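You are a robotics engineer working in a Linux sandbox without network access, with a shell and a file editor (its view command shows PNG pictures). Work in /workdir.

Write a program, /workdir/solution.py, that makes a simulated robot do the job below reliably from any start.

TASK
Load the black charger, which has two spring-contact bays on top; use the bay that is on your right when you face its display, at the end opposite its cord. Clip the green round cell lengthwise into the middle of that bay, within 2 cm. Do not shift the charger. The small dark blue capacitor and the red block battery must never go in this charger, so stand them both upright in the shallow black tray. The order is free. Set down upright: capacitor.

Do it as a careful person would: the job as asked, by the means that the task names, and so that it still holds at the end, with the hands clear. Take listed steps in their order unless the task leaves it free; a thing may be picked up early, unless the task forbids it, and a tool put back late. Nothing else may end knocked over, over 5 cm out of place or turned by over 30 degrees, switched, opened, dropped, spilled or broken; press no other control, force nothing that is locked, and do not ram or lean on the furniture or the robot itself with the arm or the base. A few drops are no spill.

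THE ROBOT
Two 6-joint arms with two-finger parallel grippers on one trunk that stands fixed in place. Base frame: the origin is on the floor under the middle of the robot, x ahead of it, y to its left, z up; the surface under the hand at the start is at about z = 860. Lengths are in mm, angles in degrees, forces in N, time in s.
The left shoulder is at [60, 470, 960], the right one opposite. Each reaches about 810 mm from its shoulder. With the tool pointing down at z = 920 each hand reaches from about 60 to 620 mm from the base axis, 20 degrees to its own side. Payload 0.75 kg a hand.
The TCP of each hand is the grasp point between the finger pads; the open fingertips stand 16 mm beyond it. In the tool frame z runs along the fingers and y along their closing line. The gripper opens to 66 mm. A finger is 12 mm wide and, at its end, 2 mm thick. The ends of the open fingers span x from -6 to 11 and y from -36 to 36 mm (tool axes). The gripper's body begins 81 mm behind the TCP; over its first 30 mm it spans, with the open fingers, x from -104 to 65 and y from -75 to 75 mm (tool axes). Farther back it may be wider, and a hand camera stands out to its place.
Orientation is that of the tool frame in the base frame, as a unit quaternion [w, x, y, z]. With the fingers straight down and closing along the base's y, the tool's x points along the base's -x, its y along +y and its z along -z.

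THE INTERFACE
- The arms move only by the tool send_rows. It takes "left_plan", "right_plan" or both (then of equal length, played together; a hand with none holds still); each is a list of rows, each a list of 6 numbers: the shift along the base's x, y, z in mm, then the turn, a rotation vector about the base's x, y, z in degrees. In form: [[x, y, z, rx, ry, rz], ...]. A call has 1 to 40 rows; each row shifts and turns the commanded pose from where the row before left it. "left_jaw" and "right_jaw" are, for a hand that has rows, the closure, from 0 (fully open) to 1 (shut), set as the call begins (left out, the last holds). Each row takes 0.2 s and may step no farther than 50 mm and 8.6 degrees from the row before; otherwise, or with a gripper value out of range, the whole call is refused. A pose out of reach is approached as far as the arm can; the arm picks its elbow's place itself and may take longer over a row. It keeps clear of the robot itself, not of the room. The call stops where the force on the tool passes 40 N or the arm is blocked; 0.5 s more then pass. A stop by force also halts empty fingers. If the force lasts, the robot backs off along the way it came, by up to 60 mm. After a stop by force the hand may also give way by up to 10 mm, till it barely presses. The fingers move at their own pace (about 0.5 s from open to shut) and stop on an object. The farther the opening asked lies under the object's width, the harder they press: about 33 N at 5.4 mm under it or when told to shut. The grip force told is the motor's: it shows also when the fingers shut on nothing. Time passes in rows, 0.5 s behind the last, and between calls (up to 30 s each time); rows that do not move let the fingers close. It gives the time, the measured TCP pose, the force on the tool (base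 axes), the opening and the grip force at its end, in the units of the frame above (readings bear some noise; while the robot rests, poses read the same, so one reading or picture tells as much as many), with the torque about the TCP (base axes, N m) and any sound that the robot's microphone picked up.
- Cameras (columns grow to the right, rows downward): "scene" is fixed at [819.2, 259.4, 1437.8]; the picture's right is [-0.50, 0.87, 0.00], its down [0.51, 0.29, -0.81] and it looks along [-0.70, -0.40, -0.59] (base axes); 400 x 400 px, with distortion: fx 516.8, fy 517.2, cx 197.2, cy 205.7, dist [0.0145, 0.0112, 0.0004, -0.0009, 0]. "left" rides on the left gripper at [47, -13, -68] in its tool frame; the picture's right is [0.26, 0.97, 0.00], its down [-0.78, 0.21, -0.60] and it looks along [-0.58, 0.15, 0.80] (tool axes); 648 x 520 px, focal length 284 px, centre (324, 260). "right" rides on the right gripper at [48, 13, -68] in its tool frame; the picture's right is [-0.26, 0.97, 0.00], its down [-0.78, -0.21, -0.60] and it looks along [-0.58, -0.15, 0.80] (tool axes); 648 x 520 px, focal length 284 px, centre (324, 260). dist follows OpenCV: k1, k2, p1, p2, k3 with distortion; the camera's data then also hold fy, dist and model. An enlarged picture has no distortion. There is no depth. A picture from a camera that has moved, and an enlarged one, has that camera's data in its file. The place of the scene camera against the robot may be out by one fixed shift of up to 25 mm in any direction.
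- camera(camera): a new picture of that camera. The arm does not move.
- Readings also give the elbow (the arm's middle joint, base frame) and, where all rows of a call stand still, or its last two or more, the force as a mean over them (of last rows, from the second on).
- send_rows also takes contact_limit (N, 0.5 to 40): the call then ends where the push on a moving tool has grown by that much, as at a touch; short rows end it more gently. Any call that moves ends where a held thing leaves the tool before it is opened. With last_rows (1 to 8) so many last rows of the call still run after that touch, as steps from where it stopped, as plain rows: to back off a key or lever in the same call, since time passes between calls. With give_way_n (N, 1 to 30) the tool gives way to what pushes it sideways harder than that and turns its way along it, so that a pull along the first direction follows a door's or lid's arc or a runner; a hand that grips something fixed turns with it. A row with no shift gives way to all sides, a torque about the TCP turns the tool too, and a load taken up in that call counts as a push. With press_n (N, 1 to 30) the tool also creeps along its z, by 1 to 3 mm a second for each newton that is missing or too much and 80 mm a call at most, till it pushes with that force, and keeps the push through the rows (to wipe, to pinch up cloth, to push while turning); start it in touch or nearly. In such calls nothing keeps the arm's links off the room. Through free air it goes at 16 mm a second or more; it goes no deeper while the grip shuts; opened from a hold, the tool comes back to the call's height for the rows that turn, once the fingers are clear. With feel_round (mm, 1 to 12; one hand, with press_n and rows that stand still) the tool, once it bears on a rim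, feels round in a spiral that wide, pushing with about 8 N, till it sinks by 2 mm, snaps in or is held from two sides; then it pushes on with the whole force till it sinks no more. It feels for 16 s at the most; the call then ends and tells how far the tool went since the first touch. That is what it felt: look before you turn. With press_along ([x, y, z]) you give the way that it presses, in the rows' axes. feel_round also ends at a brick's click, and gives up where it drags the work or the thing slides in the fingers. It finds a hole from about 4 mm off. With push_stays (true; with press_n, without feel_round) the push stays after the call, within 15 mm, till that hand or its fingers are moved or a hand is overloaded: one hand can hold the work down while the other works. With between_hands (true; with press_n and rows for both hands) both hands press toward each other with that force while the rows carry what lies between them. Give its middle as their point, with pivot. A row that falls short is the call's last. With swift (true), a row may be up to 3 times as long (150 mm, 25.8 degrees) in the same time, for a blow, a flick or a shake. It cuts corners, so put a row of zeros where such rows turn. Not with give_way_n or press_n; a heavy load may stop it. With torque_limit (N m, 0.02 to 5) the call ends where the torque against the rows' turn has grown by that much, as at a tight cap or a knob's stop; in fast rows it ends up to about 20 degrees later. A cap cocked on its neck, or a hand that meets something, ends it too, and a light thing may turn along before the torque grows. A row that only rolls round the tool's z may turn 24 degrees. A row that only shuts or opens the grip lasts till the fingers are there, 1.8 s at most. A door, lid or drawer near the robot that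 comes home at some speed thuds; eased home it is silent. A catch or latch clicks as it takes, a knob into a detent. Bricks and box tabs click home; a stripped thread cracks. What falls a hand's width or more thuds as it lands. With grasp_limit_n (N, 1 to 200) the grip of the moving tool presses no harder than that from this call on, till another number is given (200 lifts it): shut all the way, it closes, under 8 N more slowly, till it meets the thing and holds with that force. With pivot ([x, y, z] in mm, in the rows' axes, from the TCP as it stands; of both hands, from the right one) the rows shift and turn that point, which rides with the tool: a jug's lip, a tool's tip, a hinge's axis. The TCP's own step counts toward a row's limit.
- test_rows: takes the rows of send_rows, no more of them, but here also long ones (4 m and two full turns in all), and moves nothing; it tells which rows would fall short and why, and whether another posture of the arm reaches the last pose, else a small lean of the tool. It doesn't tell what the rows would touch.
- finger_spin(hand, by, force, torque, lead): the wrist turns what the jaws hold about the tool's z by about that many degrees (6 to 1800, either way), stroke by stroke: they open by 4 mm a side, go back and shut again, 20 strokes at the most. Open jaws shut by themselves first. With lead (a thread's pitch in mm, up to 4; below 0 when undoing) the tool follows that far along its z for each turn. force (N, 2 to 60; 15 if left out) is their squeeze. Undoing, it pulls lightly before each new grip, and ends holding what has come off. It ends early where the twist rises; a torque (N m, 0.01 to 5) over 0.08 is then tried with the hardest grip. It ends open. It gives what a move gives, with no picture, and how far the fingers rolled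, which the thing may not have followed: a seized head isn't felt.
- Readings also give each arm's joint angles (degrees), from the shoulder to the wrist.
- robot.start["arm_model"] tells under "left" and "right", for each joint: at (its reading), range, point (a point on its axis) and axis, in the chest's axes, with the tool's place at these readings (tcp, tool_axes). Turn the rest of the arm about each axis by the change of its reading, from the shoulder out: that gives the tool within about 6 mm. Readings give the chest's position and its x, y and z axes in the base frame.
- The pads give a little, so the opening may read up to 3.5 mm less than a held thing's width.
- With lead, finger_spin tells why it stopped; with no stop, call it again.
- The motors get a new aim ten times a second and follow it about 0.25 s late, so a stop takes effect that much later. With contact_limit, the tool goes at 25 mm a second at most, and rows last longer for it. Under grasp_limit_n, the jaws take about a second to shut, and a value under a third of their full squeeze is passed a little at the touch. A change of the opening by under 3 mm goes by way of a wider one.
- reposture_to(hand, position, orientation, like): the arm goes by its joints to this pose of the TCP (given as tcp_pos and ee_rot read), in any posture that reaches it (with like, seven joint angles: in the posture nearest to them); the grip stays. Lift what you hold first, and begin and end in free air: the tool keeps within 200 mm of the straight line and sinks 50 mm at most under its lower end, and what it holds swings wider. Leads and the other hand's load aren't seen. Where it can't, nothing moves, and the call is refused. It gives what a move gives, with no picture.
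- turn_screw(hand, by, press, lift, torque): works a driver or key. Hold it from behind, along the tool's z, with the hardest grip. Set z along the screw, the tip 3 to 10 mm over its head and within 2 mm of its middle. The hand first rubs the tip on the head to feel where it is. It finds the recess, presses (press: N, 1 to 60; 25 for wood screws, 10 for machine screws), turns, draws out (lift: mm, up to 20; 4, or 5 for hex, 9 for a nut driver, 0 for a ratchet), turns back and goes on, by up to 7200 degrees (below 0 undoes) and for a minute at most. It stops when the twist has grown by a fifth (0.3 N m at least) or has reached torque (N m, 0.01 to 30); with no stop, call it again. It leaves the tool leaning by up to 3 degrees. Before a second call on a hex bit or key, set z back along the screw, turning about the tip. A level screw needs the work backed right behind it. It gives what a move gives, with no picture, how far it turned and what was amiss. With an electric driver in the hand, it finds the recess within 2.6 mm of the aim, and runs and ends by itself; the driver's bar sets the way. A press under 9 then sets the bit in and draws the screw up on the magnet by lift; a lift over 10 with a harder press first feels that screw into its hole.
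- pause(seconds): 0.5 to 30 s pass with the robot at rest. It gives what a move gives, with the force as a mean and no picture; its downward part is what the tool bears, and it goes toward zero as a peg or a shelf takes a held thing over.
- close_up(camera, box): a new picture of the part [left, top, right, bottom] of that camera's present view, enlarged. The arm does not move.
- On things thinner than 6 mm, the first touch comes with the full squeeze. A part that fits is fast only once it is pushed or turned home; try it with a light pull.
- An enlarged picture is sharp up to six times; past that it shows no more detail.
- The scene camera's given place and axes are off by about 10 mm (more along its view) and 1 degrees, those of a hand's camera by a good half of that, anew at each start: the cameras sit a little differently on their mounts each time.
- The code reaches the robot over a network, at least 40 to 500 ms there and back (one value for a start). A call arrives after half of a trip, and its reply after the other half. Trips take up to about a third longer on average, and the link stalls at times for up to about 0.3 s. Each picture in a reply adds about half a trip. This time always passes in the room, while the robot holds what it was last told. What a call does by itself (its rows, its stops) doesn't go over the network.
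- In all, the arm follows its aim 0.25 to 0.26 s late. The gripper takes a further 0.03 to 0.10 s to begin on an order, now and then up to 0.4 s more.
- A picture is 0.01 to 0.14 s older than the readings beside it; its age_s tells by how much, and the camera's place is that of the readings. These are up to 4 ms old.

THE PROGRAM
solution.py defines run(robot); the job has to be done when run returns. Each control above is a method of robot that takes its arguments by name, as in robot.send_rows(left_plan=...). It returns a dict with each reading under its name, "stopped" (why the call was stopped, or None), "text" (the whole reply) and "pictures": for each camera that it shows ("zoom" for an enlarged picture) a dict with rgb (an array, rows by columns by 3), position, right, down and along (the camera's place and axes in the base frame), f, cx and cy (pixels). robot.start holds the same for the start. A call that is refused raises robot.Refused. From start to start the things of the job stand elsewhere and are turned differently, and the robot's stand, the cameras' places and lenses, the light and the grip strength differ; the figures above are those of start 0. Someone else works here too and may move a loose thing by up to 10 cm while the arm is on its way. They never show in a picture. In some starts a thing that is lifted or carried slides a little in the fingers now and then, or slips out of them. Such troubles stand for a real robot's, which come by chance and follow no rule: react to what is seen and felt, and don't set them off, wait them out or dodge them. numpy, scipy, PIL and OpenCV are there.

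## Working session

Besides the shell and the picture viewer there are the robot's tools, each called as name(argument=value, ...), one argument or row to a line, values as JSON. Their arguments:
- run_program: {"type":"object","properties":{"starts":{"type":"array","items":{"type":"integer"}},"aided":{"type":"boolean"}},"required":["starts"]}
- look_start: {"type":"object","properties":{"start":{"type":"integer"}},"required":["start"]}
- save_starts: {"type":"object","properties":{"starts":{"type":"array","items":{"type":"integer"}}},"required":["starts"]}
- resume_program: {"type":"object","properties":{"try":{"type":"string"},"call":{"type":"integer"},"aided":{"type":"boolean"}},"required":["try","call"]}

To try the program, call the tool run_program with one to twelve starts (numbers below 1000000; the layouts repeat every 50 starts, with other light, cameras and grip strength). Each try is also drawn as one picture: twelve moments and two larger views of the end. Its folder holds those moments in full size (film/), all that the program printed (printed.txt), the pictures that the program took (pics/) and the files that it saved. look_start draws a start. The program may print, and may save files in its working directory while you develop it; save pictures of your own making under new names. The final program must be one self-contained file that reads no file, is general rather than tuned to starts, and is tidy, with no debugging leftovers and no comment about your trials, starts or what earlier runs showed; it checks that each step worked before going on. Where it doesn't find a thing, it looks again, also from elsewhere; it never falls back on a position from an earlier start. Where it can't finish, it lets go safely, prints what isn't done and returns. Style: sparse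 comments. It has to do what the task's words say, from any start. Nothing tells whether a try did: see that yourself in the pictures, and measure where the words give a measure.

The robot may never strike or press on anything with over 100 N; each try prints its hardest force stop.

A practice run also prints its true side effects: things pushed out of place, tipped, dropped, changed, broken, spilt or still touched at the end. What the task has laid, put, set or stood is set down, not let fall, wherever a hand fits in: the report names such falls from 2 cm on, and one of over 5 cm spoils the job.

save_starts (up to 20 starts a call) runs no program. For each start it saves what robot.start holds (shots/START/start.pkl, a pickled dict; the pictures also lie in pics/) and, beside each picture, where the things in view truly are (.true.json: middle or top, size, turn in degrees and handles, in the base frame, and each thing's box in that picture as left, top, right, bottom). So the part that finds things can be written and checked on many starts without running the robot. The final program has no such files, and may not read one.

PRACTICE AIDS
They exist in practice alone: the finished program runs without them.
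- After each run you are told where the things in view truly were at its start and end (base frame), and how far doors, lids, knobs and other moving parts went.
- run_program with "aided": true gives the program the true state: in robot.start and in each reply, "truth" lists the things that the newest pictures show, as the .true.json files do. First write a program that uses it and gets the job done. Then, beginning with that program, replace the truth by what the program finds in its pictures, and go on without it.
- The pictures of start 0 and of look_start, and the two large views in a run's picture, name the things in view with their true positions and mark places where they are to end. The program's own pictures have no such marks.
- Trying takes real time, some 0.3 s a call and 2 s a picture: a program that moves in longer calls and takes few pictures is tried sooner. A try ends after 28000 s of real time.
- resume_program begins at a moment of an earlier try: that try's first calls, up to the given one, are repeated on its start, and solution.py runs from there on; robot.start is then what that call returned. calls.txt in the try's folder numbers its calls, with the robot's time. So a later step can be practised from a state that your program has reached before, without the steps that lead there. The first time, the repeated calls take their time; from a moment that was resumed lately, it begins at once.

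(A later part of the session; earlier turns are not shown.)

```bash
cd /workdir; cat src/30_arm.py src/40_fixtures.py
```

```text
# ---------------------------------------------------------------- arms

JOINTS = [0, 1, 3, 4, 5, 6]
DOWN = turn(Y * 180)
TIP_AT = np.array([3.5, 0.0, 17.0])
FULL_OPENING = 66.0
LONGEST_STRETCH = 583.0
STIFFNESS = np.radians([100, 265, 227, 40, 50, 15]) * 1000


def finger(opening, side, height=62.0):
    """Corners of one finger in the tip frame, whose origin lies between the fingertips."""
    return np.array([(x, side * (opening / 2 + y), -h) for h in (0, height)
                     for x in (5 + 0.194 * h, -5 - 0.353 * h) for y in (0.1 * h, 1.6 + 0.457 * h)])


def knuckle(opening, side):
    section = np.vstack([ring(19, 0, 12)[:, :2] + [2, -66], [[-40, -55], [-40, -100]]])
    return np.array([(x, side * (opening / 2 + y), z) for x, z in section for y in (11, 66)])


class Arm:
    """Kinematics and motion of one arm. Poses are true poses of the tip frame; joint angles are as read."""

    def __init__(self, robot, name):
        self.robot, self.name, self.sign = robot, name, 1 if name == "left" else -1
        model = robot.start["arm_model"][name]
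        chest = Pose(robot.start["chest position"], np.transpose(robot.start["chest axes"]))
        self.at, self.range = np.array(model["at"])[JOINTS], np.array(model["range"])[JOINTS]
        self.pivots = chest(np.array(model["point"])[JOINTS])
        self.axes = unit(np.array(model["axis"])[JOINTS] @ chest.R.T)
        self.rest = chest @ Pose(model["tcp"], Rotation.from_matrix(np.transpose(model["tool_axes"])).as_matrix())
        self.shoulder, self.waist_sign = self.pivots[1], np.sign(self.axes[0, 2])
        self.roll_sign = np.sign(self.axes[5] @ self.rest.R[:, 2])
        self.errors = np.zeros(12)
        self.play_side, self.push, self.halted = np.zeros(6), np.zeros(3), None
        self.load, self.held = None, None
        self.read(robot.start)
        self.mount = self.tip.inverse() @ camera_pose(robot.start["pictures"][name])

    def read(self, reply):
        w, x, y, z = reply[self.name + "_ee_rot"]
        pose = Pose(reply[self.name + "_tcp_pos"], Rotation.from_quat([x, y, z, w]).as_matrix())
        self.q = self.invert(pose, np.array(reply[self.name + "_joint angles"])[JOINTS])
        self.opening = reply[self.name + "_grip_width"]

    def chain(self, q):
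        link, axes, pivots = Pose(), [], []
        for axis, pivot, angle in zip(self.axes, self.pivots, q - self.at):
            axes.append(link.R @ axis)
            pivots.append(link(pivot))
            rotation = turn(axis * angle)
            link = link @ Pose(pivot - rotation @ pivot, rotation)
        return link @ self.rest, np.array(axes), np.array(pivots)

    def invert(self, goal, q):
        for _ in range(30):
            pose, axes, pivots = self.chain(q)
            miss = pose.step_to(goal) * [1, 1, 1, 3, 3, 3]
            if np.abs(miss).max() < 0.01:
                break
            slopes = np.vstack([np.radians(np.cross(axes, pose.p - pivots)).T, 3 * axes.T])
            step = np.linalg.solve(slopes.T @ slopes + 1e-3 * np.eye(6), slopes.T @ miss)
            q = q + step * min(1, 20 / np.abs(step).max())
        return q

    def tip_at(self, q, errors=None):
        errors = self.errors if errors is None else errors
        return self.chain(q + errors[:6])[0] @ Pose(TIP_AT + errors[6:9], turn(errors[9:]))

    @property
    def tip(self):
        return self.tip_at(self.q)

    def solve(self, pose, seed=None):
        """Joint angles for a tip pose, or None where the arm can't take it."""
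        tcp = pose @ Pose(TIP_AT + self.errors[6:9], turn(self.errors[9:])).inverse()
        if seed is None:
            seed = np.array([self.waist_sign * heading(tcp.p - self.shoulder), 15, 75, 0, 80, 0])
            seed[5] = turn_of(self.chain(seed)[0].R.T @ tcp.R)[2] * self.roll_sign
            q = self.invert(tcp, seed) - self.errors[:6]
            q[5] = (q[5] + 180) % 360 - 180
        else:
            q = self.invert(tcp, seed + self.errors[:6]) - self.errors[:6]
        exact = np.abs(self.tip_at(q).step_to(pose)).max() < 0.5
        return q if exact and np.all(q > self.range[:, 0] + 4) and np.all(q < self.range[:, 1] - 4) else None

    def posture(self, positions, rotations):
        """For tip poses: the distance from shoulder to wrist, the wrist's bend, and how far it is rolled either way."""
        pointing = rotations[..., 2]
        span = positions - pointing * (200 + TIP_AT[2]) - self.shoulder
        stretch = np.linalg.norm(span, axis=-1)
        upper, lower = (np.linalg.norm(self.pivots[2] - self.pivots[end]) for end in (1, 4))
        droop = np.arccos(np.clip((lower ** 2 + stretch ** 2 - upper ** 2) / (2 * lower * stretch), -1, 1))[..., None]
        forearm = np.cos(droop) * unit(span) + np.sin(droop) * unit(np.cross(span, np.cross(span, Z)))
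        roll = angle_between(np.cross(forearm, pointing), rotations[..., 1])
        return stretch, angle_between(forearm, pointing) - self.errors[4], roll

    def above(self, pose, height, way=Z):
        """A pose raised by a height along a way; drawn in or leant back where the arm couldn't take it otherwise."""
        limit = max(self.posture(pose.p, pose.R)[0], LONGEST_STRETCH - 10)
        pose, inward = pose.moved(way * height / way[2]), unit((self.shoulder - pose.p) * [1, 1, 0])
        pose = pose.moved(1.08 * max(self.posture(pose.p, pose.R)[0] - limit, 0) * inward)
        for _ in range(20):
            if self.posture(pose.p, pose.R)[1] > 120:
                pose = pose.moved(degrees=np.cross(Z, inward))
        return pose

    def backed(self, pose, height):
        return self.above(pose, height, pose.R[:, 2])

    def aim(self, q, side, push):
        """The command that holds the joints at q against their sag and friction while the tip pushes with a force."""
        pose, axes, pivots = self.chain(q)
        wrist, hand = (-np.cross(axes, lever)[:, 2] for lever in ((pivots[4] - pivots) / 100, pose.R[:, 2]))
        sag = wrist * [0, 0.25, 0.16, 0, 0, 0] + hand * [0, 0.35, 0, 0.75, 0.72, 0]
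        play = np.array([0.14, 0.52 + 0.14 * wrist[1], 0.42, 0.12, 0.28, 0.12])
        strain = np.cross(axes, pose(TIP_AT) - pivots) @ push / STIFFNESS
        return self.chain(q - sag + side * play + strain)[0]

    def line(self, q, goal, speed, bend=np.zeros(3)):
        """Joint angles along a line to a tip pose, one set for each row; the wrist rolls the way its range allows."""
        start = self.tip_at(q)
        end = self.solve(goal, q if np.linalg.norm(start.step_to(goal)[3:]) < 30 else None)
        if end is None:
            raise Trouble(f"the {self.name} hand can't reach {goal.p.round()}")
        roll = turn_of((turn_between(start.R[:, 2], goal.R[:, 2]) @ start.R).T @ goal.R)[2]
        by_joints = (end[5] - q[5]) * self.roll_sign - (end[0] - q[0]) * self.waist_sign
        roll += 360 * round((by_joints - roll) / 360)
        lean = turn_of(goal.R @ turn(-Z * roll) @ start.R.T)
        rows = max(np.linalg.norm(goal.p - start.p + 3 * bend) / (0.2 * speed), (abs(roll) + np.linalg.norm(lean)) / 7)
        shares = np.linspace(0, 1, int(rows) + 2)[1:]
        if rows > 1:
            shares = np.r_[shares[0] / 3, shares[:-1], 1 - shares[0] / 3, 1]
        path = [q]
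        for t in shares:
            point = start.p + t * (goal.p - start.p + 4 * (1 - t) * bend)
            step = self.solve(Pose(point, turn(t * lean) @ start.R @ turn(Z * t * roll)), path[-1])
            if step is None:
                return [q + t * (end - q) for t in shares]
            path.append(step)
        return path[1:]

    def send(self, rows, **options):
        reply = self.robot.send_rows(**{self.name + "_plan": [[float(v) for v in row] for row in rows]}, **options)
        self.read(reply)
        return reply

    def play(self, path, push=np.zeros(3), aimed=None, **options):
        """Sends a path of joint angles as rows; along it the tip's push goes over to the given force (N).

        `aimed` are the joint angles last aimed at, for a hand that something keeps from getting there."""
        q, side = self.q if aimed is None else aimed, self.play_side
        command, rows = self.halted or self.aim(q, side, self.push), []
        for point, force in zip(path, np.linspace(self.push, push, len(path) + 1)[1:]):
            side = np.where(np.abs(point - q) > 0.04, np.sign(point - q), side)
            target, q = self.aim(point, side, force), point
            step = command.step_to(target)
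            parts = int(max(np.linalg.norm(step[:3]) / 49, np.linalg.norm(step[3:]) / 8.5)) + 1
            rows += [step / parts] * parts
            command = target
        self.play_side, self.push, self.halted = side, push, None
        for first in range(0, len(rows), 40):
            stopped = self.send(rows[first:first + 40], **options)["stopped"]
            if stopped:
                self.play_side, self.push, self.halted = np.zeros(6), np.zeros(3), self.chain(self.q)[0]
                raise Trouble(f"the {self.name} hand was stopped: {stopped}")

    def move(self, *goals, speed=150.0, **options):
        path = [self.q]
        for goal in goals:
            path += self.line(path[-1], goal, speed)
        self.play(path[1:], **options)

    def nudge(self, miss, weights):
        """One small correction, by those joints that spoil it least with their friction."""
        _, axes, pivots = self.chain(self.q)
        slopes = np.vstack([np.radians(np.cross(axes, self.tip.p - pivots)).T, axes.T]) * weights[:, None]
        choices = []
        for moving in itertools.product((0, 1), repeat=6):
            used = slopes * moving
            step = np.linalg.solve(used.T @ used + 0.01 * np.eye(6), used.T @ miss)
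            scatter = np.where(step * self.play_side > 0, 0.05, [0.1, 0.2, 0.25, 0.12, 0.15, 0.12])
            choices.append((np.sum((miss - used @ step) ** 2) + np.sum((used * scatter) ** 2), step))
        self.play([self.q + min(choices, key=lambda choice: choice[0])[1]])

    def settle(self, goal, within, tries, vertical=0.7):
        """Corrects what the soft joints left over; `vertical` is how much the height counts."""
        weights = np.array([1, 1, vertical, 0.5, 0.5, 0.5])
        for _ in range(tries):
            miss = self.tip.step_to(goal) * weights
            if np.linalg.norm(miss) > within:
                self.nudge(miss, weights)

    def jaw(self, opening):
        return {self.name + "_jaw": float(np.clip(1 - opening / FULL_OPENING, 0, 1))}

    def grip(self, opening, rows=1, **options):
        self.send([np.zeros(6)] * rows, **self.jaw(opening), **options)


# ---------------------------------------------------------------- charger and tray

class Fixture:
    """Something that stays level on the bench. Its frame lies in the middle of its top; `place` is x, y and heading."""

    def __init__(self):
        self.place, self.known = np.zeros(3), False
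        self.body = box_corners((*-self.half, -self.height), (*self.half, 0))

    def pose_at(self, place):
        return Pose((place[0], place[1], TABLE + self.height), turn(Z * place[2]))

    @property
    def pose(self):
        return self.pose_at(self.place)

    @property
    def box(self):
        return Box(self.pose, self.body[0], self.body[-1])

    def covers(self, point, margin=0.0):
        return self.known and np.all(np.abs(self.pose.inverse()(point)[:2]) < self.half + margin)

    def outline(self, eye):
        """Top or bottom edge of each side. A side seen at a glancing angle mirrors the bench, so its top edge shows."""
        samples, inside = [], self.top * Z - 8 * Z
        for normal, way in ((X, Y), (-X, Y), (Y, X), (-Y, X)):
            facing = unit(eye - normal * self.top) @ normal
            for corner, used in ((self.top, facing < 0.4), (self.foot, facing > 0.22)):
                middle = (normal + Z) * corner
                if used:
                    samples += along(middle - way * corner, middle + way * corner, "grey", inside, 4.0, self.radius)
        return samples

    def search(self, view):
        """Places where a grey patch of this size lies on the bench, the likeliest first."""
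        grid = level_grid((140, -620), (720, 620), TABLE + self.height / 2, 4)
        evidence = (np.float32(view.mask("grey")) - view.mask("bench")) * (view.hidden == 0)
        evidence = view.sample(evidence, view.project(grid), 0)
        patch = level_grid((-128, -128), (129, 129), 0, 4)
        scores = []
        for yaw in range(0, 180, 10):
            outside = (np.abs(patch @ turn(Z * yaw))[..., :2] - self.half).max(axis=-1)
            core, rim = outside < -2, (outside > 10) & (outside < 32)
            scores.append(cv2.filter2D(evidence, -1, np.float32(core / core.sum() - rim / rim.sum())))
        best, yaws, poses = np.max(scores, axis=0), 10 * np.argmax(scores, axis=0), []
        while len(poses) < 4 and best.max() > 0.7:
            index = np.unravel_index(best.argmax(), best.shape)
            poses.append(self.pose_at((*grid[index][:2], yaws[index])))
            best[np.linalg.norm(grid - grid[index], axis=-1) < 70] = 0
        return poses

    def fit(self, view, guess, slack):
        """`slack` is the doubt that the arm's errors leave in a pose seen there."""
        spread = np.minimum([14, 14, 14, 4, 4, 6], 1.5 * slack + [14, 14, 1, 0.4, 0.4, 6])
        roughs = [fit_edges(view, guess, self.rough_edges, spread, reaches) for reaches in ([14, 8, 5, 3], [4, 3])]
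        fits = [fit_edges(view, rough.pose, self.edges, 2 * spread, [2.5, 1.5, 1, 0.6]) for rough in roughs]
        return max(fits, key=lambda fit: fit.count)


class Tray(Fixture):
    name, half, height, floor = "tray", np.array([75.0, 55.0]), 22.0, TABLE + 3.8
    top, foot, radius = np.array([74.5, 54.5, -0.5]), np.array([74.0, 54.0, -20.0]), 10.0
    least_share, least_count, blur = 0.72, 45, np.array([1.2] * 3 + [0.8] * 3)

    def edges(self, eye):
        return self.outline(eye)

    rough_edges = edges

    def walls(self):
        ends = [Box(self.pose, (x - 2, -55, -22), (x + 2, 55, 0)) for x in (-73, 73)]
        return ends + [Box(self.pose, (-75, y - 2, -22), (75, y + 2, 0)) for y in (-53, 53)]

    def guesses(self, view, guess):
        flipped = self.known and guess.R[:, 0] @ self.pose.R[:, 0] < 0
        return [guess @ Pose(shift, turn(Z * 180 * flipped)) for shift in (0 * X, 24 * X, -24 * X, 24 * Y, -24 * Y)]


class Charger(Fixture):
    """The display faces its -y; the cord and the two plus marks are at its +y, so the right bay lies at +x."""

    name, half, height, floor = "charger", np.array([42.0, 48.0]), 42.5, TABLE + 42.5
    top, foot, radius = np.array([41.8, 47.7, -0.3]), np.array([41.4, 47.6, -38.0]), 4.0
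    marks = np.array([[-17.5, 34.36, 0], [17.5, 34.36, 0]])
    least_share, least_count, blur = 0.65, 55, np.array([0.4] * 3 + [0.2] * 3)

    def in_bay(self, rise, slope):
        """Pose of a cell in the right bay, plus to plus, raised above its seat and with its minus end sloping up."""
        return self.pose @ Pose((17.5, 0, 0.5 + rise), turn(-X * (90 + slope)))

    @property
    def seated(self):
        return self.in_bay(0, 0)

    def contacts(self):
        return [Box(self.pose, (x - 5, y - 2, 0), (x + 5, y + 2, 6)) for x in (-17.5, 17.5) for y in (-26, 26)]

    def deck_edges(self, eye):
        samples = []
        for mark, quarter in itertools.product(self.marks, range(4)):
            stroke, side = turn(Z * 90 * quarter)[:, :2].T
            for flank in (mark - 0.79 * side, mark + 0.79 * side):
                samples += along(flank + 1.1 * stroke, flank + 2.7 * stroke, "light", mark + 2 * stroke, 0.8, 0)
            samples.append((mark + 3.09 * stroke, side, "light", mark))
        for y, (left, right), side in itertools.product((-26.35, 26.35), ((-41, -27), (-8, 8), (27, 41)), (-0.5, 0.5)):
            if np.linalg.norm(eye - Y * y) < 150:
                inside = np.array([left, y + 20 * side, 0])
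                samples += along((left, y + side, -0.1), (right, y + side, -0.1), "faint", inside, 4.0)
        return samples

    def rough_edges(self, eye):
        """Without the display's side where that shows, since the display's frame looks like an outline."""
        return [sample for sample in self.outline(eye) if sample[0][1] > -47 or eye[1] > -47] + self.deck_edges(eye)

    def edges(self, eye):
        samples = self.outline(eye) + self.deck_edges(eye)
        for x, outward in ((-26.24, -1), (-8.7, 1), (8.7, -1), (26.24, 1)):
            if (eye[0] - x) * outward < -0.12 * eye[2]:
                samples += along((x, -23, -0.2), (x, 23, -0.2), "light", np.array([x + 9 * outward, 0, 0]), 4.0)
        return samples

    def guesses(self, view, guess):
        """Poses in which two white marks of the right size and spacing lie on a grey box."""
        size = int(1.6 * view.scale(guess.p)) * 2 + 3
        light = view.channel("light")
        ground = cv2.morphologyEx(light, cv2.MORPH_OPEN, np.ones((size, size), np.uint8))
        white = (light - ground > 0.3) & (light > 1.45 * ground) & (light > 0.7) & (np.abs(view.channel("red")) < 0.7)
        _, _, stats, centres = cv2.connectedComponentsWithStats(np.uint8(white & (view.hidden == 0)))
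        grey = np.where(view.hidden, np.nan, view.mask("grey"))

        def greyness(points):
            return np.nanmean(np.r_[0, view.sample(grey, view.project(points)[None])[0]])

        marks, hits = [], []
        for (_, _, width, height, area), centre in zip(stats[1:], centres[1:] + 0.5):
            point = view.on_level(centre, guess.p[2])
            scale = view.scale(point)
            right_size = 3 < max(width, height) / scale < 11 and 3 < area / scale ** 2 < 40
            if right_size and greyness(point + ring(6, 0)) > 0.75:
                marks.append(point)
        top = level_grid((-36, -42), (37, 43), 0, 12).reshape(-1, 3)
        for a, b in itertools.permutations(marks[:40], 2):
            if 30 < np.linalg.norm(b - a) < 40:
                middle = (a + b) / 2
                pose = Pose(middle, turn(Z * heading(b - a))) @ Pose(-self.marks.mean(axis=0))
                if greyness(pose(top)) > 0.8:
                    body, grown = (view.silhouette(pose(self.body), margin * view.scale(middle)) for margin in (0, 8))
                    hits.append((np.nanmean(grey[body > 0]) - np.nanmean(np.r_[1, grey[grown > body]]), pose))
        poses = [pose for _, pose in sorted(hits, key=lambda hit: -hit[0])]
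        if not self.known:
            return poses[:4]
        kept = Pose(guess.p, self.pose.R)
        shifts = sorted((seen - mark for seen in marks for mark in kept(self.marks)), key=np.linalg.norm)
        poses = [pose for pose in poses if pose.R[:, 1] @ kept.R[:, 1] > 0.5][:2]
        return poses + [kept] + [kept.moved(shift) for shift in shifts[:2] if np.linalg.norm(shift) < 15]
```

```bash
cd /workdir; cat src/50_things.py src/60_room.py
```

```text
# ---------------------------------------------------------------- the three loose things

LYING = turn(Y * 90)
STRADDLE = 8.0


class Thing:
    """Its z runs from its foot to its silver end. `paint` is its coloured body, `metal` what stands out of that,
    and `bare` are points, with their normals, that don't have its colour."""

    def __init__(self):
        self.pose, self.relays, self.approaches = None, 0, []
        self.presses, self.felt_home, self.clipped, self.set_down = 0, False, False, False

    @property
    def upright(self):
        return self.pose.R[2, 2] > 0.95

    def bottom(self, pose):
        return pose(np.vstack([self.paint, self.metal]))[:, 2].min()

    @property
    def body(self):
        return box_corners(self.low, self.high)

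    def edges(self, eye):
        return outline(self.paint, eye, self.channel, 1.5)

    def blobs(self, view):
        """Pixels of each patch of its colour that has about its size, the best match first."""
        mask = np.uint8(view.mask(self.colour) & (view.hidden == 0))
        gap = int(1.5 * view.scale(view.on_level(view.size / 2, TABLE))) * 2 + 1
        _, labels, stats, centres = cv2.connectedComponentsWithStats(cv2.dilate(mask, np.ones((gap, gap), np.uint8)))
        found = []
        for label in np.argsort(-stats[1:, 4])[:60] + 1:
            pixels = np.float32(np.argwhere((labels == label) & (mask > 0))[:, ::-1] + 0.5)
            point = view.on_level(centres[label], TABLE + 10)
            share = cv2.contourArea(cv2.convexHull(pixels)) / view.scale(point) ** 2 / self.area
            if len(pixels) > 8 and 0.12 < share < 4 and 130 < point[0] < 600 and abs(point[1]) < 600:
                found.append((abs(np.log(share)), pixels))
        return [pixels for _, pixels in sorted(found, key=lambda blob: blob[0])]

    def shine(self, view, pose):
        """How well the parts without its colour show as such; 0 where none is in sight."""
        points, normals = pose(self.bare[:, :3]), self.bare[:, 3:] @ pose.R.T
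        points = points[(np.sum(unit(view.pose.p - points) * normals, axis=1) > 0.33) & view.sees(points)]
        if len(points) < 2:
            return 0.0
        colours = view.sample(view.rgb, view.project(points)[None], 1)
        bare = coloured("pale", colours) if isinstance(self, Cell) else ~coloured(self.colour, colours)
        return 2 * np.mean(bare) - 0.9

    def glitter(self, view, pose):
        """How much fine detail shows where its metal stands out; 0 where that is out of sight."""
        scale = view.scale(pose.p)
        metal, body = (view.silhouette(pose(part)) for part in (self.metal, self.paint))
        rim, in_front = np.ones((int(scale) * 2 + 1,) * 2, np.uint8), (view.pose.p - pose.p) @ pose.R[:, 2] > 0
        metal = (metal > 0) & (cv2.dilate(body | view.hidden, rim) <= cv2.erode(body, rim) * in_front)
        busy = np.sum(view.detail[metal] > 0.02) / max(metal.sum(), 1)
        return (2 * min(busy / self.detail, 1) - 1) * min(metal.sum() / scale ** 2 / 40, 1)

    def match(self, view, pixels, floors, slack, likely=(), may_lean=False):
        """The resting pose that best explains a patch of its colour, or None; `likely` poses are always tried."""
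        shown = cv2.fillConvexPoly(np.zeros_like(view.hidden), cv2.convexHull(np.int32(pixels)), 1)
        clear = view.hidden[::3, ::3] == 0
        shown = (shown[::3, ::3] > 0) & clear
        middle = 3 * np.argwhere(shown).mean(axis=0)[::-1]

        def drawn(pose):
            return (view.silhouette(pose(self.paint))[::3, ::3] > 0) & clear

        def overlap(pose):
            body = drawn(pose)
            return np.sum(body & shown) / np.sum(body | shown)

        def centred(rotation, level):
            pose = Pose(view.on_level(middle, level), rotation)
            body = np.argwhere(drawn(pose))
            return pose.moved(pose.p - view.on_level(3 * body.mean(axis=0)[::-1], level)) if len(body) else pose

        def likeliest(rests, levels):
            poses = [centred(turn(Z * yaw) @ rest, level - self.bottom(Pose(R=rest)))
                     for level in levels for rest, yaws in rests for yaw in yaws]
            return sorted(poses, key=lambda pose: -overlap(pose) - 0.05 * self.shine(view, pose))[:6]

        slopes = [(turn(Y * tilt) @ rest, yaws) for rest, yaws in self.rests if abs(rest[2, 2]) < 0.5
                  for tilt in (-50, -28, 28, 50)]
        leaning = likeliest(slopes, floors[:1]) if may_lean else []
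        results = []
        for guess in likeliest(self.rests, floors) + [centred(pose.R, pose.p[2]) for pose in likely] + leaning:
            leans = guess in leaning
            spread = slack * [0, 0, 1, 1, 1, 0] + ([5, 5, 2, 10, 10, 15] if leans else [5, 5, 1, 0.3, 0.3, 15])
            fit = fit_edges(view, guess, self.edges, spread, [4, 2.5, 1.5, 1])
            pose = fit.pose
            fits = fit.share > 0.6 + 0.15 * leans and fit.count > 12 and overlap(pose) > 0.5
            if fits and view.sees(pose(self.paint)).mean() > 0.6:
                expected = sum(np.linalg.norm(pose.p - other.p) < 8 and pose.R[:, 2] @ other.R[:, 2] > 0.9
                               for other in [*likely, self.pose] if other)
                signs = self.shine(view, pose) + self.glitter(view, pose) + expected - leans
                results.append((overlap(pose) + fit.share + 0.15 * signs, pose))
        return max(results, key=lambda result: result[0], default=(0, None))[1]


class Grasp:
    """The tip's pose in a thing's frame: `swing` from end-on, and `depth` past the point `level` on its axis."""

    def __init__(self, swing, level, depth, width, spare, spin=0, roll=0, cost=0.0):
        rotation = turn(Z * spin) @ turn(Y * swing) @ DOWN @ turn(Z * roll)
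        self.pose, self.width = Pose(Z * level + rotation[:, 2] * depth, rotation), width
        self.opening, self.cost = width + spare, cost + 1.5 * (spare < 12)


def side_on(swings, reach):
    """Swing, level and depth of grasps on a lying thing, with the lowest corner of the tips `reach` below its axis."""
    return [(side * swing, 0, (reach - 5 * abs(np.cos(np.radians(swing)))) / np.sin(np.radians(swing)))
            for swing in swings for side in (1, -1)]


def near_wall(sides, end):
    """Narrow, shallow grasps along a lying thing; `sides` are its widths, each with its spin."""
    return [Grasp(swing, level, depth, width, 7, spin, cost=12) for swing, _, depth in side_on((70, 90, 110), 1)
            for level in (-end, 0, end) for width, spin in sides]


def over_ends(level, length, spins=(0,), cost=10):
    return [Grasp(90, level, 3, length, 11, spin, roll, cost) for spin in spins for roll in (90, -90)]


def straddle(swing):
    """The tip's pose in the cell's frame with the corners of both fingers on the middle of its back."""
    rotation = turn(Y * swing) @ DOWN
    corner = min((5 * side * rotation[:, 0] for side in (1, -1)), key=lambda corner: corner[0] * swing)
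    return Pose((5.75 * np.sign(swing), 0, 0) - corner * (abs(swing) != 90), rotation)


def facing(normal, points):
    return np.c_[points, np.tile(normal, (len(points), 1))]


class Cell(Thing):
    name, colour, channel, area = "cell", "green", "green", 550
    paint = np.vstack([ring(6.6, -25.1), ring(7, -24.6), ring(7, 14.5)])
    low, high = np.array([-7, -7, -25]), np.array([7, 7, 25])
    bare = np.vstack([np.c_[ring(7, z, 16), ring(1, 0, 16)] for z in (17, 21)])
    metal, detail = np.vstack([ring(6, 17), ring(6, 23)]), 0.4
    rests = [(LYING, range(0, 360, 15))]
    turns = [turn(Z * spin) for spin in range(0, 360, 5)]
    grasps = [Grasp(*hold, 14, spare, cost=cost) for reach, cost in ((4.5, 0), (3, 0.8), (1, 4))
              for hold in side_on(range(50, 131, 10), reach) for spare in (16, 8)]
    grasps += [Grasp(swing, level, depth, 14, 12, cost=5)
               for swing, _, depth in side_on((70, 90, 110), 3) for level in (-14, 14)]
    last_resorts = near_wall([(14, 0)], 20) + over_ends(0, 50)
    straddles = [straddle(side * swing) for swing in range(50, 131, 10) for side in (1, -1)]

    def edges(self, eye):
        band = ring(7, 14.5)
        samples = [sample for sample in super().edges(eye) if sample[0][2] < 14]
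        for a, b in zip(band, np.roll(band, 1, axis=0)):
            if unit((a + b) * [1, 1, 0]) @ unit(eye - a) > 0.3:
                samples += along(a, b, "green", (a + b) / 2 - Z, 1.0, 0)
        return samples


class Capacitor(Thing):
    name, colour, channel, area = "capacitor", "blue", "grey", 330
    paint, disc = np.vstack([ring(7.8, -12.3), ring(7.8, 11.6), ring(7.05, 12.3)]), ring(6.2, 12.2)
    low, high = np.array([-7.7, -7.7, -12.3]), np.array([7.7, 7.7, 18.7])
    bare = facing(Z, ring(4, 12.2, 12))
    metal, detail = np.vstack([ring(4.5, 13.5), ring(4.5, 18.5)]), 0.25
    rests = [(np.eye(3), [0]), (LYING, range(0, 360, 15))]
    turns, stances = [turn(Z * spin) for spin in range(0, 360, 10)], [np.eye(3)]
    holds = [(swing, 2, 5) for swing in range(-30, 31, 15)] + [(swing, 3, 2) for swing in (-50, -45, -40, 40, 45, 50)]
    grasps = [Grasp(*hold, 15, spare) for hold in holds + side_on((70, 90, 110), 4.5) for spare in (20, 9)]
    grasps += [Grasp(swing, 6, 3, 15, 14, cost=0.7) for swing in range(-30, 31, 15)]
    last_resorts = near_wall([(15, 0)], 8) + over_ends(3, 28, cost=25)

    def edges(self, eye):
        rim = outline(self.disc, eye, "light", 1.5) if unit(eye - 12 * Z)[2] > 0.3 else []
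        return super().edges(eye) + rim


class Battery(Thing):
    name, colour, channel, area = "battery", "red", "red", 1000
    paint = np.vstack([rounded_rectangle(12.85, 8.7, 2.9, z) for z in (-22, 22)])
    low, high = np.array([-13, -9, -22]), np.array([13, 9, 26])
    bare = np.vstack([facing(Z, ring(1.5, 25.5, 4) + X * x) for x in (-6.4, 6.4)]
                     + [facing(side, np.linspace((-8, 0, 16), (8, 0, 16), 8) + 8.7 * side) for side in (Y, -Y)])
    metal, detail = box_corners((-10, -3, 23), (10, 3, 26)), 0.4
    rests = [(rest, range(0, 180, 15)) for rest in (np.eye(3), DOWN)]
    rests += [(LYING @ turn(Z * spin), range(0, 360, 15)) for spin in (0, 90)]
    turns, stances = [np.eye(3), turn(Z * 180)], [turn(Z * yaw) for yaw in range(0, 180, 15)]
    holds = [(swing, 6, 6) for swing in range(-30, 31, 15)] + [(swing, 4, 3) for swing in (-50, -45, -40, 40, 45, 50)]
    grasps = [Grasp(*hold, width, spare, spin) for hold in holds + side_on((70, 90, 110), 6)
              for width, spin in ((17.5, 0), (26, 90)) for spare in (20, 9)]
    last_resorts = near_wall([(17.5, 0), (26, 90)], 17) + over_ends(2, 47, range(0, 180, 15))


# ---------------------------------------------------------------- looking and calibrating

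CRUISE = TABLE + 100


def finger_edges(opening):
    samples = []
    for side in (1, -1):
        near, ridge, far, _, _, ridge_top, far_top, _ = finger(opening, side, 32)
        inside = (ridge_top + far_top) / 2
        samples += along(near, far, "dark", inside, 1.0, 1.5)
        samples += along(ridge, ridge_top, "dark", inside, 2) + along(far, far_top, "dark", inside, 2)
    return samples


class Clutter:
    """How high anything may stand at each place: what no picture has shown to be air over the bare bench."""

    corner, step, levels = np.array([140, -580]), 4, np.array([3, 9, 16, 24, 32, 40, 48])

    def __init__(self):
        self.points = np.stack([level_grid(self.corner, (640, 580), TABLE + z, self.step) for z in self.levels])
        self.empty = np.zeros(self.points.shape[:3], bool)

    def carve(self, view):
        bare = cv2.morphologyEx(np.uint8(view.mask("bench")), cv2.MORPH_CLOSE, np.ones((3, 3), np.uint8))
        bare = cv2.erode(bare * (view.hidden == 0), cv2.getStructuringElement(cv2.MORPH_ELLIPSE, (13, 13)))
        self.empty |= view.sample(bare, view.project(np.vstack(self.points)), 0).reshape(self.empty.shape) > 0.5

    def heights(self, boxes):
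        """The map, without the places that known boxes account for."""
        heights = (~self.empty * (self.levels[:, None, None] + 4.0)).max(axis=0)
        for box in boxes:
            heights[box.distance(self.points[0] * [1, 1, 0] + Z * (box.top - 1)) < 8] = 0
        return heights

    def read(self, heights, points):
        cells = np.int32((points[..., :2] - self.corner) / self.step + 0.5)
        cells = np.clip(cells, 0, np.array(heights.shape[::-1]) - 1)
        return heights[cells[..., 1], cells[..., 0]]


class Room:
    """The cameras, and one Kalman filter for the arms' joint errors and the places of charger and tray."""

    def __init__(self, robot):
        self.robot = robot
        self.arms = [Arm(robot, name) for name in HANDS]
        self.charger, self.tray = Charger(), Tray()
        self.state = np.zeros(30)
        for arm, first in zip(self.arms, (0, 12)):
            arm.slot = slice(first, first + 12)
            arm.errors = self.state[arm.slot]
        for fixture, first in ((self.charger, 24), (self.tray, 27)):
            fixture.slot = slice(first, first + 3)
            fixture.place = self.state[fixture.slot]
        self.table = {name: table_colour(picture["rgb"]) for name, picture in robot.start["pictures"].items()}
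        self.things, self.busy = [Battery(), Capacitor(), Cell()], None
        self.forget()

    def forget(self):
        self.state[:], self.clutter, self.uncarved = 0, Clutter(), []
        self.doubt = np.diag(np.square([1.3, 1.3, 1.3, 3, 3, 3, 1.5, 1.5, 1.5, 0.5, 0.5, 0.5] * 2 + [200] * 6))
        self.charger.known = self.tray.known = False
        for thing in self.things:
            thing.pose, thing.approaches = None, []

    def look(self, arm=None, box=None, at_load=False):
        name = arm.name if arm else "scene"
        if box is None:
            picture = self.robot.camera(camera=name)["pictures"][name]
        else:
            picture = self.robot.close_up(camera=name, box=box)["pictures"]["zoom"]
        if self.table[name] is None:
            self.table[name] = table_colour(picture["rgb"])
        table = 170 * TABLE_TINT if self.table[name] is None else self.table[name]
        view = View(picture, arm.tip @ arm.mount if arm else camera_pose(picture), table)
        view.arm = arm
        if arm:
            view.q = arm.q
            for side, part in itertools.product((1, -1), (finger, knuckle)):
                view.hide(arm.tip(part(arm.opening, side)), view.f / 110)
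            if arm.load and not at_load:
                view.hide(arm.tip(arm.held(arm.load.body)), view.f / 50)
            self.uncarved += [view] * (box is None)
        return view

    def zoom(self, view, points, margin, at_load=False):
        pixels = view.project(points)
        low, high = pixels.min(axis=0), pixels.max(axis=0)
        share = np.clip(((high - low + 2 * margin * view.scale(points.mean(axis=0))) / view.size).max(), 1 / 6, 1)
        half = share * view.size / 2
        middle = np.clip((low + high) / 2, half, view.size - half)
        return self.look(view.arm, [int(round(v)) for v in np.r_[middle - half, middle + half]], at_load)

    def nearest_arm(self, point):
        return min(self.arms, key=lambda arm: np.linalg.norm(point - arm.shoulder) - 40 * (arm is self.busy))

    def travel(self, arm, goal):
        """Takes a hand to a pose by way of the free air, once the other is out of the way. An empty hand opens."""
        if self.busy not in (None, arm):
            self.park(self.busy)
        self.busy = arm
        tip, goals = arm.tip, []
        if np.linalg.norm((goal.p - tip.p)[:2]) > 15 or np.linalg.norm(tip.step_to(goal)[3:]) > 15:
            goals = [arm.above(pose, CRUISE - pose.p[2]) for pose in (tip, goal) if pose.p[2] < CRUISE - 15]
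        goals = [pose for pose in goals if arm.solve(pose) is not None]
        arm.move(*goals, goal, **({} if arm.load else arm.jaw(FULL_OPENING)))

    def park(self, arm):
        self.travel(arm, Pose((250, 380 * arm.sign, CRUISE + 70), DOWN))
        self.busy = None

    def vantage(self, arm, point, yaw, distance=200.0):
        hinge = unit(np.cross(point - arm.shoulder, Z))
        for lean, change in itertools.product((0, 10, 20, 30, 40, 50), (0, 20)):
            rotation = turn(hinge * lean) @ turn(Z * (yaw + change)) @ DOWN
            pose = Pose(point - rotation @ (arm.mount.p + distance * unit([-0.26, 0.09 * arm.sign, 0.96])), rotation)
            pose.p[2] = max(pose.p[2], CRUISE - 10)
            if arm.posture(pose.p, rotation)[0] < LONGEST_STRETCH - 15 and arm.solve(pose) is not None:
                return pose
        return None

    def align_camera(self, arm):
        """Finds the camera's true place on the hand from the outline of the fingers."""
        for y, yaw in ((400, 0), (330, -50), (200, 40), (120, -90)):
            self.travel(arm, Pose((240, y * arm.sign, CRUISE), turn(Z * yaw * arm.sign) @ DOWN))
            fingers, doubt, shares = Pose(), np.diag(np.square([8, 8, 8, 0.7, 0.7, 0.7])), []
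            for opening, reaches in ((FULL_OPENING, [16, 10, 5, 2, 1]), (24, [3, 2, 1, 0.6])):
                if opening < FULL_OPENING:
                    arm.grip(opening, rows=3)
                view, edges = self.look(arm), finger_edges(arm.opening)
                self.uncarved.pop()
                view.pose, view.hidden[:] = arm.mount, 0
                fit = fit_edges(view, fingers, lambda eye: edges, doubt, reaches)
                fingers, doubt = fit.pose, np.linalg.inv(np.linalg.inv(doubt) + fit.information)
                shares.append(fit.share)
            if min(shares) > 0.75:
                arm.mount = fingers.inverse() @ arm.mount
                return
        raise Trouble(f"the {arm.name} camera doesn't show its fingers clearly")

    def slack(self, arm, point):
        """The doubt (mm, degrees) that an arm's unknown errors leave in the pose of something seen at a point."""
        if arm is None:
            return np.array([20, 20, 15, 1.5, 1.5, 1.5])
        seen = arm.tip.inverse() @ Pose(point)
        steps = [Pose(point).step_to(arm.tip_at(arm.q, arm.errors + d) @ seen) for d in 0.1 * np.eye(12)]
        slopes = np.transpose(steps) / 0.1
        return np.sqrt(np.diag(slopes @ self.doubt[arm.slot, arm.slot] @ slopes.T))

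    def learn(self, fixture, view, fit):
        """Takes a sighting into the filter; tells whether it agreed with a level thing on the bench.

        Only a full view may give the fixture a new place."""
        arm, seen = view.arm, view.pose.inverse() @ fit.pose
        weight = fit.information @ np.linalg.inv(np.eye(6) + np.diag(fixture.blur ** 2) @ fit.information)

        def miss(state):
            return fixture.pose_at(state[fixture.slot]).step_to(arm.tip_at(view.q, state[arm.slot]) @ arm.mount @ seen)

        for moved in [False] * fixture.known + [True] * (fit.count > fixture.least_count):
            start, doubt = self.state.copy(), self.doubt.copy()
            if moved:
                start[fixture.slot] = *fit.pose.p[:2], heading(fit.pose.R[:, 0])
                doubt[fixture.slot], doubt[:, fixture.slot] = 0, 0
                doubt[fixture.slot, fixture.slot] = 200 ** 2 * np.eye(3)
            state, prior = start.copy(), np.linalg.inv(doubt)
            for _ in range(4):
                error = miss(state)
                slopes = np.array([miss(state + d) - error for d in 0.01 * np.eye(30)]).T / 0.01
                information = prior + slopes.T @ weight @ slopes
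                state -= np.linalg.solve(information, slopes.T @ weight @ error + prior @ (state - start))
            surprise = miss(state) @ weight @ miss(state) + (state - start) @ prior @ (state - start)
            if surprise < (40 if fit.share > 0.8 else 15):
                self.state[:], self.doubt, fixture.known = state, np.linalg.inv(information), True
                return True
        return False

    def unsettle(self, fixture):
        self.doubt[fixture.slot, fixture.slot] += np.eye(3)

    def candidates(self, fixture, view):
        """Where a fixture may be in a view. The other one looks much like it, so its place is left out."""
        other = self.tray if fixture is self.charger else self.charger
        return [pose for pose in fixture.search(view) if not other.covers(pose.p, 35)][:3]

    def sight(self, arm, fixture, expected):
        """Measures a fixture from where the hand is; tells whether it was seen near the expected point."""
        view = self.look(arm)
        spots = [fixture.pose] * fixture.known
        spots += [pose for pose in self.candidates(fixture, view) if np.linalg.norm(pose.p - expected) < 140]
        for spot in spots[:3]:
            close = self.zoom(view, spot(fixture.body), 22)
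            fits = [fixture.fit(close, guess, self.slack(arm, spot.p)) for guess in fixture.guesses(close, spot)]
            for fit in sorted(fits, key=lambda fit: -fit.count):
                pinned = np.linalg.eigvalsh(fit.information[:2, :2])[0] > 2 and fit.count > fixture.least_count / 2
                if pinned and fit.share > fixture.least_share and self.learn(fixture, close, fit):
                    return True
        return False

    def view_fixture(self, arm, fixture, point, yaw, distance=200.0):
        pose = self.vantage(arm, point, yaw * arm.sign, distance)
        if pose is None:
            return False
        self.travel(arm, pose)
        return self.sight(arm, fixture, point)

    def find_fixture(self, arm, fixture):
        hints = [fixture.pose] * fixture.known + self.candidates(fixture, self.look())
        sweep = [fixture.pose_at((x, y * arm.sign, 0)) for y in (0, 150, 300, -150) for x in (440, 300)]
        for hint in hints + sweep:
            if any(self.view_fixture(arm, fixture, hint.p, yaw, 230) for yaw in ((0, -60) if hint in hints else (0,))):
                return
        raise Trouble(f"the {fixture.name} wasn't found")

    def calibrate(self):
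        left, right = self.arms
        self.forget()
        self.busy = right
        for arm, near, far in ((left, self.charger, self.tray), (right, self.tray, self.charger)):
            self.align_camera(arm)
            self.find_fixture(arm, near)
            for yaw, distance in ((65, 210), (-90, 185)):
                self.view_fixture(arm, near, near.pose.p, yaw, distance)
            hints = [far.pose] if far.known else self.candidates(far, self.look())[:1]
            for hint in hints:
                self.view_fixture(arm, far, hint.p, -60, 280)

    def heights(self):
        while self.uncarved:
            view = self.uncarved.pop()
            view.pose = view.arm.tip_at(view.q) @ view.arm.mount
            self.clutter.carve(view)
        known = [Box(thing.pose, thing.low, thing.high) for thing in self.things if thing.pose is not None]
        return self.clutter.heights(known + [self.charger.box, self.tray.box])

    def floors(self, view, pixel):
        on_deck = self.charger.covers(view.on_level(pixel, self.charger.floor + 7), 8)
        in_tray = self.tray.covers(view.on_level(pixel, self.tray.floor + 12), 5)
        return [self.tray.floor if in_tray else TABLE] + [self.charger.floor, self.charger.floor - 5] * bool(on_deck)

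    def by_wall(self, point):
        return any(fixture.covers(point, 28) and not fixture.covers(point, -inside)
                   for fixture, inside in ((self.tray, 26), (self.charger, 0)))

    def patches(self, thing, view, anywhere):
        """Where a thing may be in a view, as sets of points; those near its last known place come first."""
        patches = [view.on_level(pixels, TABLE + 12) for pixels in thing.blobs(view)]
        if thing.pose is None:
            return patches
        gaps = [np.linalg.norm(patch.mean(axis=0) - thing.pose.p) for patch in patches]
        last = [thing.pose(thing.body)] if min(gaps, default=99) > 30 and view.sees(thing.pose.p)[0] else []
        near = [patch for patch, gap in zip(patches, gaps) if gap < 140]
        return last + near + [patch for patch, gap in zip(patches, gaps) if gap >= 140 and anywhere]

    def spot(self, arm, thing, view=None, anywhere=True):
        """Looks for a thing from where a camera is, and notes its pose; at a new place it has to show whole."""
        view = view or self.look(arm)
        for patch in self.patches(thing, view, anywhere)[:4]:
            close, point = self.zoom(view, patch, 20), patch.mean(axis=0)
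            blobs, middle = thing.blobs(close), close.project(point)
            if not blobs:
                continue
            blob = min(blobs, key=lambda blob: np.linalg.norm(blob - middle, axis=1).mean())
            floors, slack, likely = self.floors(close, blob.mean(axis=0)), self.slack(arm, point), []
            if self.charger.floor in floors:
                slack = slack + [0, 0, 3, 8, 8, 0]
                if isinstance(thing, Cell):
                    likely = [self.charger.in_bay(*rest) for rest in ((0, 0), (5.5, 14), (3.5, -7))]
            may_lean = self.by_wall(close.on_level(blob.mean(axis=0), TABLE + 22))
            pose = thing.match(close, blob, floors, slack, likely, may_lean)
            if pose and (close.shows_whole(blob) or thing.pose and np.linalg.norm(pose.p - thing.pose.p) < 30):
                thing.pose = pose
                return True
        return False

    def spot_others(self, arm, thing, view):
        for other in self.things:
            if other is not thing:
                self.spot(arm, other, view, anywhere=False)

    def search(self, thing):
        """Looks for a thing with a hand's camera: from where it is, from over the likeliest place, then all over."""
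        if self.busy and self.spot(self.busy, thing):
            return
        self.spot(None, thing)
        points = [np.array([x, y, TABLE]) for y in (60, 220, -100, 380, -260, -420) for x in (290, 450)]
        if thing.pose is not None:
            points = [thing.pose.p] + sorted(points, key=lambda point: np.linalg.norm(point - thing.pose.p))
        for yaw, point in itertools.product((0, -80), points):
            arm = self.nearest_arm(point)
            pose = self.vantage(arm, point, yaw * arm.sign, 230)
            if pose is not None:
                self.travel(arm, pose)
                if self.spot(arm, thing):
                    return
        thing.pose = None
        raise Trouble(f"the {thing.name} wasn't found")
```

```bash
cd /workdir; cat src/70_plan.py
```

```text
# ---------------------------------------------------------------- planning

def hand_points(arm, opening):
    fingers = [(x, side * (opening / 2 + y), -h) for side in (1, -1) for h in (0, 5, 11, 18, 26, 34, 42, 50)
               for x in np.linspace(-5 - 0.353 * h, 5 + 0.194 * h, 3) for y in (0.1 * h, 2 + 0.457 * h)]
    knuckles = [(x, side * (opening / 2 + y), z) for side in (1, -1) for y in (30, 62)
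                for x, z in ((-20, -55), (2, -48), (20, -62))]
    body = level_grid((-107, -75), (62, 76), -98, 1)[::30, ::28].reshape(-1, 3)
    camera = arm.mount(level_grid((-22, -22), (23, 23), 0, 22).reshape(-1, 3))
    return np.array(fingers), np.vstack([knuckles, body, camera])


class Site:
    """Poses that a thing may take on one surface, in each of its symmetric turns, with a cost for choosing each."""

    def __init__(self, kind, floor, thing, choices):
        self.kind, self.floor = kind, floor
        self.positions = np.array([pose.p for pose, _ in choices for _ in thing.turns])
        self.rotations = np.array([pose.R @ spin for pose, _ in choices for spin in thing.turns])
        self.costs = np.repeat([float(cost) for _, cost in choices], len(thing.turns))


class Planner:
    """Chooses hand, grasp and route for one thing, among the obstacles known at this moment."""

    def __init__(self, room, thing):
        self.room, self.thing, self.heights = room, thing, room.heights()
        self.widened = cv2.dilate(cv2.erode(self.heights, np.ones((3, 3))), np.ones((9, 9)))
        self.others = [Box(t.pose, t.low, t.high) for t in room.things if t is not thing and t.pose is not None]
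        self.boxes = self.others + room.tray.walls() + room.charger.contacts() + [room.charger.box]

    def clearance(self, points, floor=TABLE):
        gaps = [box.distance(points).min(axis=-1) for box in self.boxes if box.top > floor + 5]
        return np.min(gaps + [np.full(len(points), 99)], axis=0)

    def in_clutter(self, points, margin=0.0, widened=False):
        """`widened` keeps a distance sideways too, from all clutter that is more than a sliver."""
        heights = self.room.clutter.read(self.widened if widened else self.heights, points)
        return (heights > 0) & (points[..., 2] < TABLE + heights + margin)

    def crowding(self, site, fingers, rest):
        """What it costs that the hand comes close to things; infinite where it would touch."""
        gap = np.minimum(self.clearance(fingers, site.floor), self.clearance(rest, site.floor) - 4)
        air = np.minimum(fingers[..., 2].min(axis=1), rest[..., 2].min(axis=1) - 5) - site.floor
        cost = (np.maximum(12 - gap, 0) / 5) ** 2 + 0.3 * np.maximum(2 - air, 0)
        cost += 0.12 * self.in_clutter(np.hstack([fingers, rest])).sum(axis=1)
        if site.kind == "here":
            cost += 1.4 * np.any(self.in_clutter(fingers, 6) & (fingers[..., 2] < TABLE + 12), axis=1)
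        return np.where((gap < 2) | (air < -0.6), np.inf, cost)

    def rate(self, arm, site, hold, opening):
        """Tip positions and rotations for a hold on each of a site's poses, with their costs."""
        positions, rotations = site.positions + site.rotations @ hold.p, site.rotations @ hold.R
        (stretch, bend, roll), lean = arm.posture(positions, rotations), angle_between(rotations[..., 2], -Z)
        cost = site.costs + (np.maximum(stretch - 545, 0) / 22) ** 2 + (np.maximum(bend - 100, 0) / 10) ** 2
        cost += (lean / 25) ** 2 + (rotations[:, 2, 1] / 0.2) ** 2 * (site.kind == "bay")
        if site.kind == "here":
            repeats = sum(np.sum(rotations * tried, axis=(1, 2)) > 2.8 for tried in self.thing.approaches)
            cost += 2 * np.maximum(repeats - 2, 0)
        reserve = 0 if arm.load else 1
        cost[(stretch < 270) | (stretch > LONGEST_STRETCH - 6 * reserve * (site.kind == "tray"))] = np.inf
        cost[(lean > 58 - 6 * reserve) | (bend < 12) | (bend > 119 - 4 * reserve) | (roll > 156)] = np.inf
        usable = np.isfinite(cost)
        if usable.any():
            parts = [positions[usable, None] + part @ rotations[usable].transpose(0, 2, 1)
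                     for part in hand_points(arm, opening)]
            cost[usable] += self.crowding(site, *parts)
        if arm.load:
            cost += 0.6 * (np.linalg.norm((positions - arm.tip.p)[:, :2], axis=1) > 8)
        swing = angle_between(rotations[..., 0], arm.tip.R[:, 0])
        return positions, rotations, cost + np.minimum(swing / 60, 0.25 + swing / 500)

    def best(self, arm, site, hold, opening):
        positions, rotations, costs = self.rate(arm, site, hold, opening)
        for index in np.argsort(costs)[:6]:
            pose = Pose(positions[index], rotations[index])
            if np.isfinite(costs[index]) and arm.solve(pose) is not None:
                return pose, costs[index]
        return None, np.inf

    def here(self):
        pose, room = self.thing.pose, self.room
        floors = [f.floor for f in (room.tray, room.charger) if f.covers(pose.p) and pose.p[2] > f.floor - 3]
        floor = min(max(floors + [TABLE]), self.thing.bottom(pose) + 6 * bool(floors))
        return Site("here", floor, self.thing, [(pose, 0)])

    def resting(self, point, rotation, floor):
        return Pose((point[0], point[1], floor - self.thing.bottom(Pose(R=rotation))), rotation)

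    def goal(self):
        charger, tray = self.room.charger, self.room.tray
        if isinstance(self.thing, Cell):
            choices = [(charger.in_bay(rise, 14), cost) for rise, cost in ((8, 0), (10, 1.5))]
            return Site("bay", charger.floor + 2, self.thing, choices)
        choices = []
        for x, y in itertools.product((-46, -32, 0, 32, 46), (-18, 0, 18)):
            point = tray.pose((x, y, 0))
            gap = min([box.distance(point) for box in self.others] + [99])
            cost = abs(y) / 15 + abs(abs(x) - 32) / 16 + max(60 - gap, 0) / 10 if gap > 28 else np.inf
            choices += [(self.resting(point, rotation, tray.floor), cost) for rotation in self.thing.stances]
        choices.sort(key=lambda choice: choice[1])
        return Site("tray", tray.floor, self.thing, choices[:4 * len(self.thing.stances)])

    def bench(self):
        grid = self.room.clutter.points[0]
        free = cv2.distanceTransform(np.uint8(self.heights == 0), cv2.DIST_L2, 5) * self.room.clutter.step
        free = np.min([free] + [box.distance(grid) for box in self.boxes + [self.room.tray.box]], axis=0)
        reach = np.max([np.linalg.norm((grid - arm.shoulder)[..., :2], axis=-1) for arm in self.room.arms], axis=0)
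        cost = (np.maximum(75 - free, 0) / 22) ** 2 + (np.maximum(reach - 520, 0) / 30) ** 2
        cost[free < 30] = np.inf
        if isinstance(self.thing, Cell):
            rotations = [turn(Z * yaw) @ self.room.charger.seated.R for yaw in range(-60, 61, 15)]
        elif self.thing.upright:
            rotations = self.thing.stances
        else:
            axis = self.thing.pose.R[:, 2]
            levelled = turn_between(axis, axis * ([1, 1, 0] if abs(axis[2]) < 0.9 else Z)) @ self.thing.pose.R
            rotations = self.thing.stances + [turn(Z * yaw) @ levelled for yaw in range(0, 360, 30)]
        choices = []
        for _ in range(4):
            best = np.unravel_index(cost.argmin(), cost.shape)
            choices += [(self.resting(grid[best], rotation, TABLE), cost[best] / 2) for rotation in rotations]
            cost[np.linalg.norm(grid - grid[best], axis=-1) < 45] = np.inf
        return Site("bench", TABLE, self.thing, choices)

    def plan(self):
        """Hand, grasp, tip pose and the site to go to: the goal, or a place on the bench for a new grasp."""
        thing, here, goal = self.thing, self.here(), self.goal()

        @functools.cache
        def take(arm, grasp):
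            return self.best(arm, here, grasp.pose, grasp.opening)

        def leave(arm, grasp, site):
            return self.best(arm, site, grasp.pose, grasp.width + 5)[1] + grasp.cost

        finish = {way: leave(*way, goal) for way in itertools.product(self.room.arms, thing.grasps)}
        options = [(take(*way)[1] + finish[way], way, goal) for way in finish]
        detour = 4 + 3 * thing.relays
        if min(option[0] for option in options) > detour + 1:
            relay = self.relay(finish)
            for grasp, arm in itertools.product(thing.grasps + thing.last_resorts, self.room.arms):
                cheapest, least = min(option[0] for option in options), detour + grasp.cost + relay.costs.min()
                if least < cheapest and least + take(arm, grasp)[1] < cheapest:
                    options.append((take(arm, grasp)[1] + detour + leave(arm, grasp, relay), (arm, grasp), relay))
        cost, way, site = min(options, key=lambda option: option[0])
        if not np.isfinite(cost):
            raise Trouble(f"no hand has a safe way to move the {thing.name}")
        return *way, take(*way)[0], site

    def relay(self, finish):
        """Places on the bench, each with the cost of going on from there; `finish` is that of each grasp's end."""
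        site, turns = self.bench(), len(self.thing.turns)
        onward = np.full(len(site.costs), np.inf)
        for arm, grasp in sorted(finish, key=finish.get):
            if finish[arm, grasp] < min(min(finish.values()) + 8, onward.max()):
                onward = np.minimum(onward, self.rate(arm, site, grasp.pose, grasp.opening)[2] + finish[arm, grasp])
        site.costs = np.repeat(onward.reshape(-1, turns).min(axis=1), turns)
        return site

    def plan_press(self):
        seat = Site("bay", self.room.charger.floor, self.thing, [(self.room.charger.seated, 0)])
        options = [(arm, *self.best(arm, seat, hold, STRADDLE))
                   for arm in self.room.arms for hold in self.thing.straddles]
        arm, tip, _ = min(options, key=lambda option: option[2] - (option[0] is self.room.busy))
        if tip is None:
            raise Trouble("no hand can press the cell home")
        return arm, tip

    def route(self, arm, held, goal):
        """The raised ends and the sideways bend of a carry: low, and with only the cell over the charger."""
        start, charger = arm.tip, self.room.charger
        load = held(np.vstack([self.thing.body, self.thing.paint[::3]]))
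        points = np.vstack([load, *hand_points(arm, arm.opening)])
        shares, aside, options = np.linspace(0, 1, 24), unit(np.cross(goal.p - start.p, Z)), []
        turned = np.array([points @ (turn(start.step_to(goal)[3:] * t) @ start.R).T for t in shares])
        halfway = turn_between(start.R[:, 2], start.R[:, 2] + goal.R[:, 2]) @ start.R
        for bend, height in itertools.product((0, -40, 40, -80, 80, -120, 120), (18, 28, 38, 48, 58, 70, 85)):
            ends = [arm.above(pose, max(TABLE + height - pose(load)[:, 2].min(), least))
                    for pose, least in ((start, 0), (goal, 12))]
            track = np.linspace(ends[0].p, ends[1].p, len(shares)) + np.outer(4 * shares * (1 - shares), aside * bend)
            swept = track[:, None] + turned
            cost = height / 25 + abs(bend) / 60 + (np.maximum(14 - self.clearance(swept), 0).max() / 3) ** 2
            cost += sum(1.5 * self.in_clutter(swept, 10, wide).any(axis=1).sum() ** 0.5 for wide in (False, True))
            cost += 50 * (arm.posture(track[12], halfway)[0] > LONGEST_STRETCH)
            if not isinstance(self.thing, Cell):
                cost += (np.maximum(50 - charger.box.distance(track[3:] * [1, 1, 0] + Z * TABLE), 0).max() / 12) ** 2
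            options.append((cost, *ends, aside * bend))
        return min(options, key=lambda option: option[0])[1:]
```

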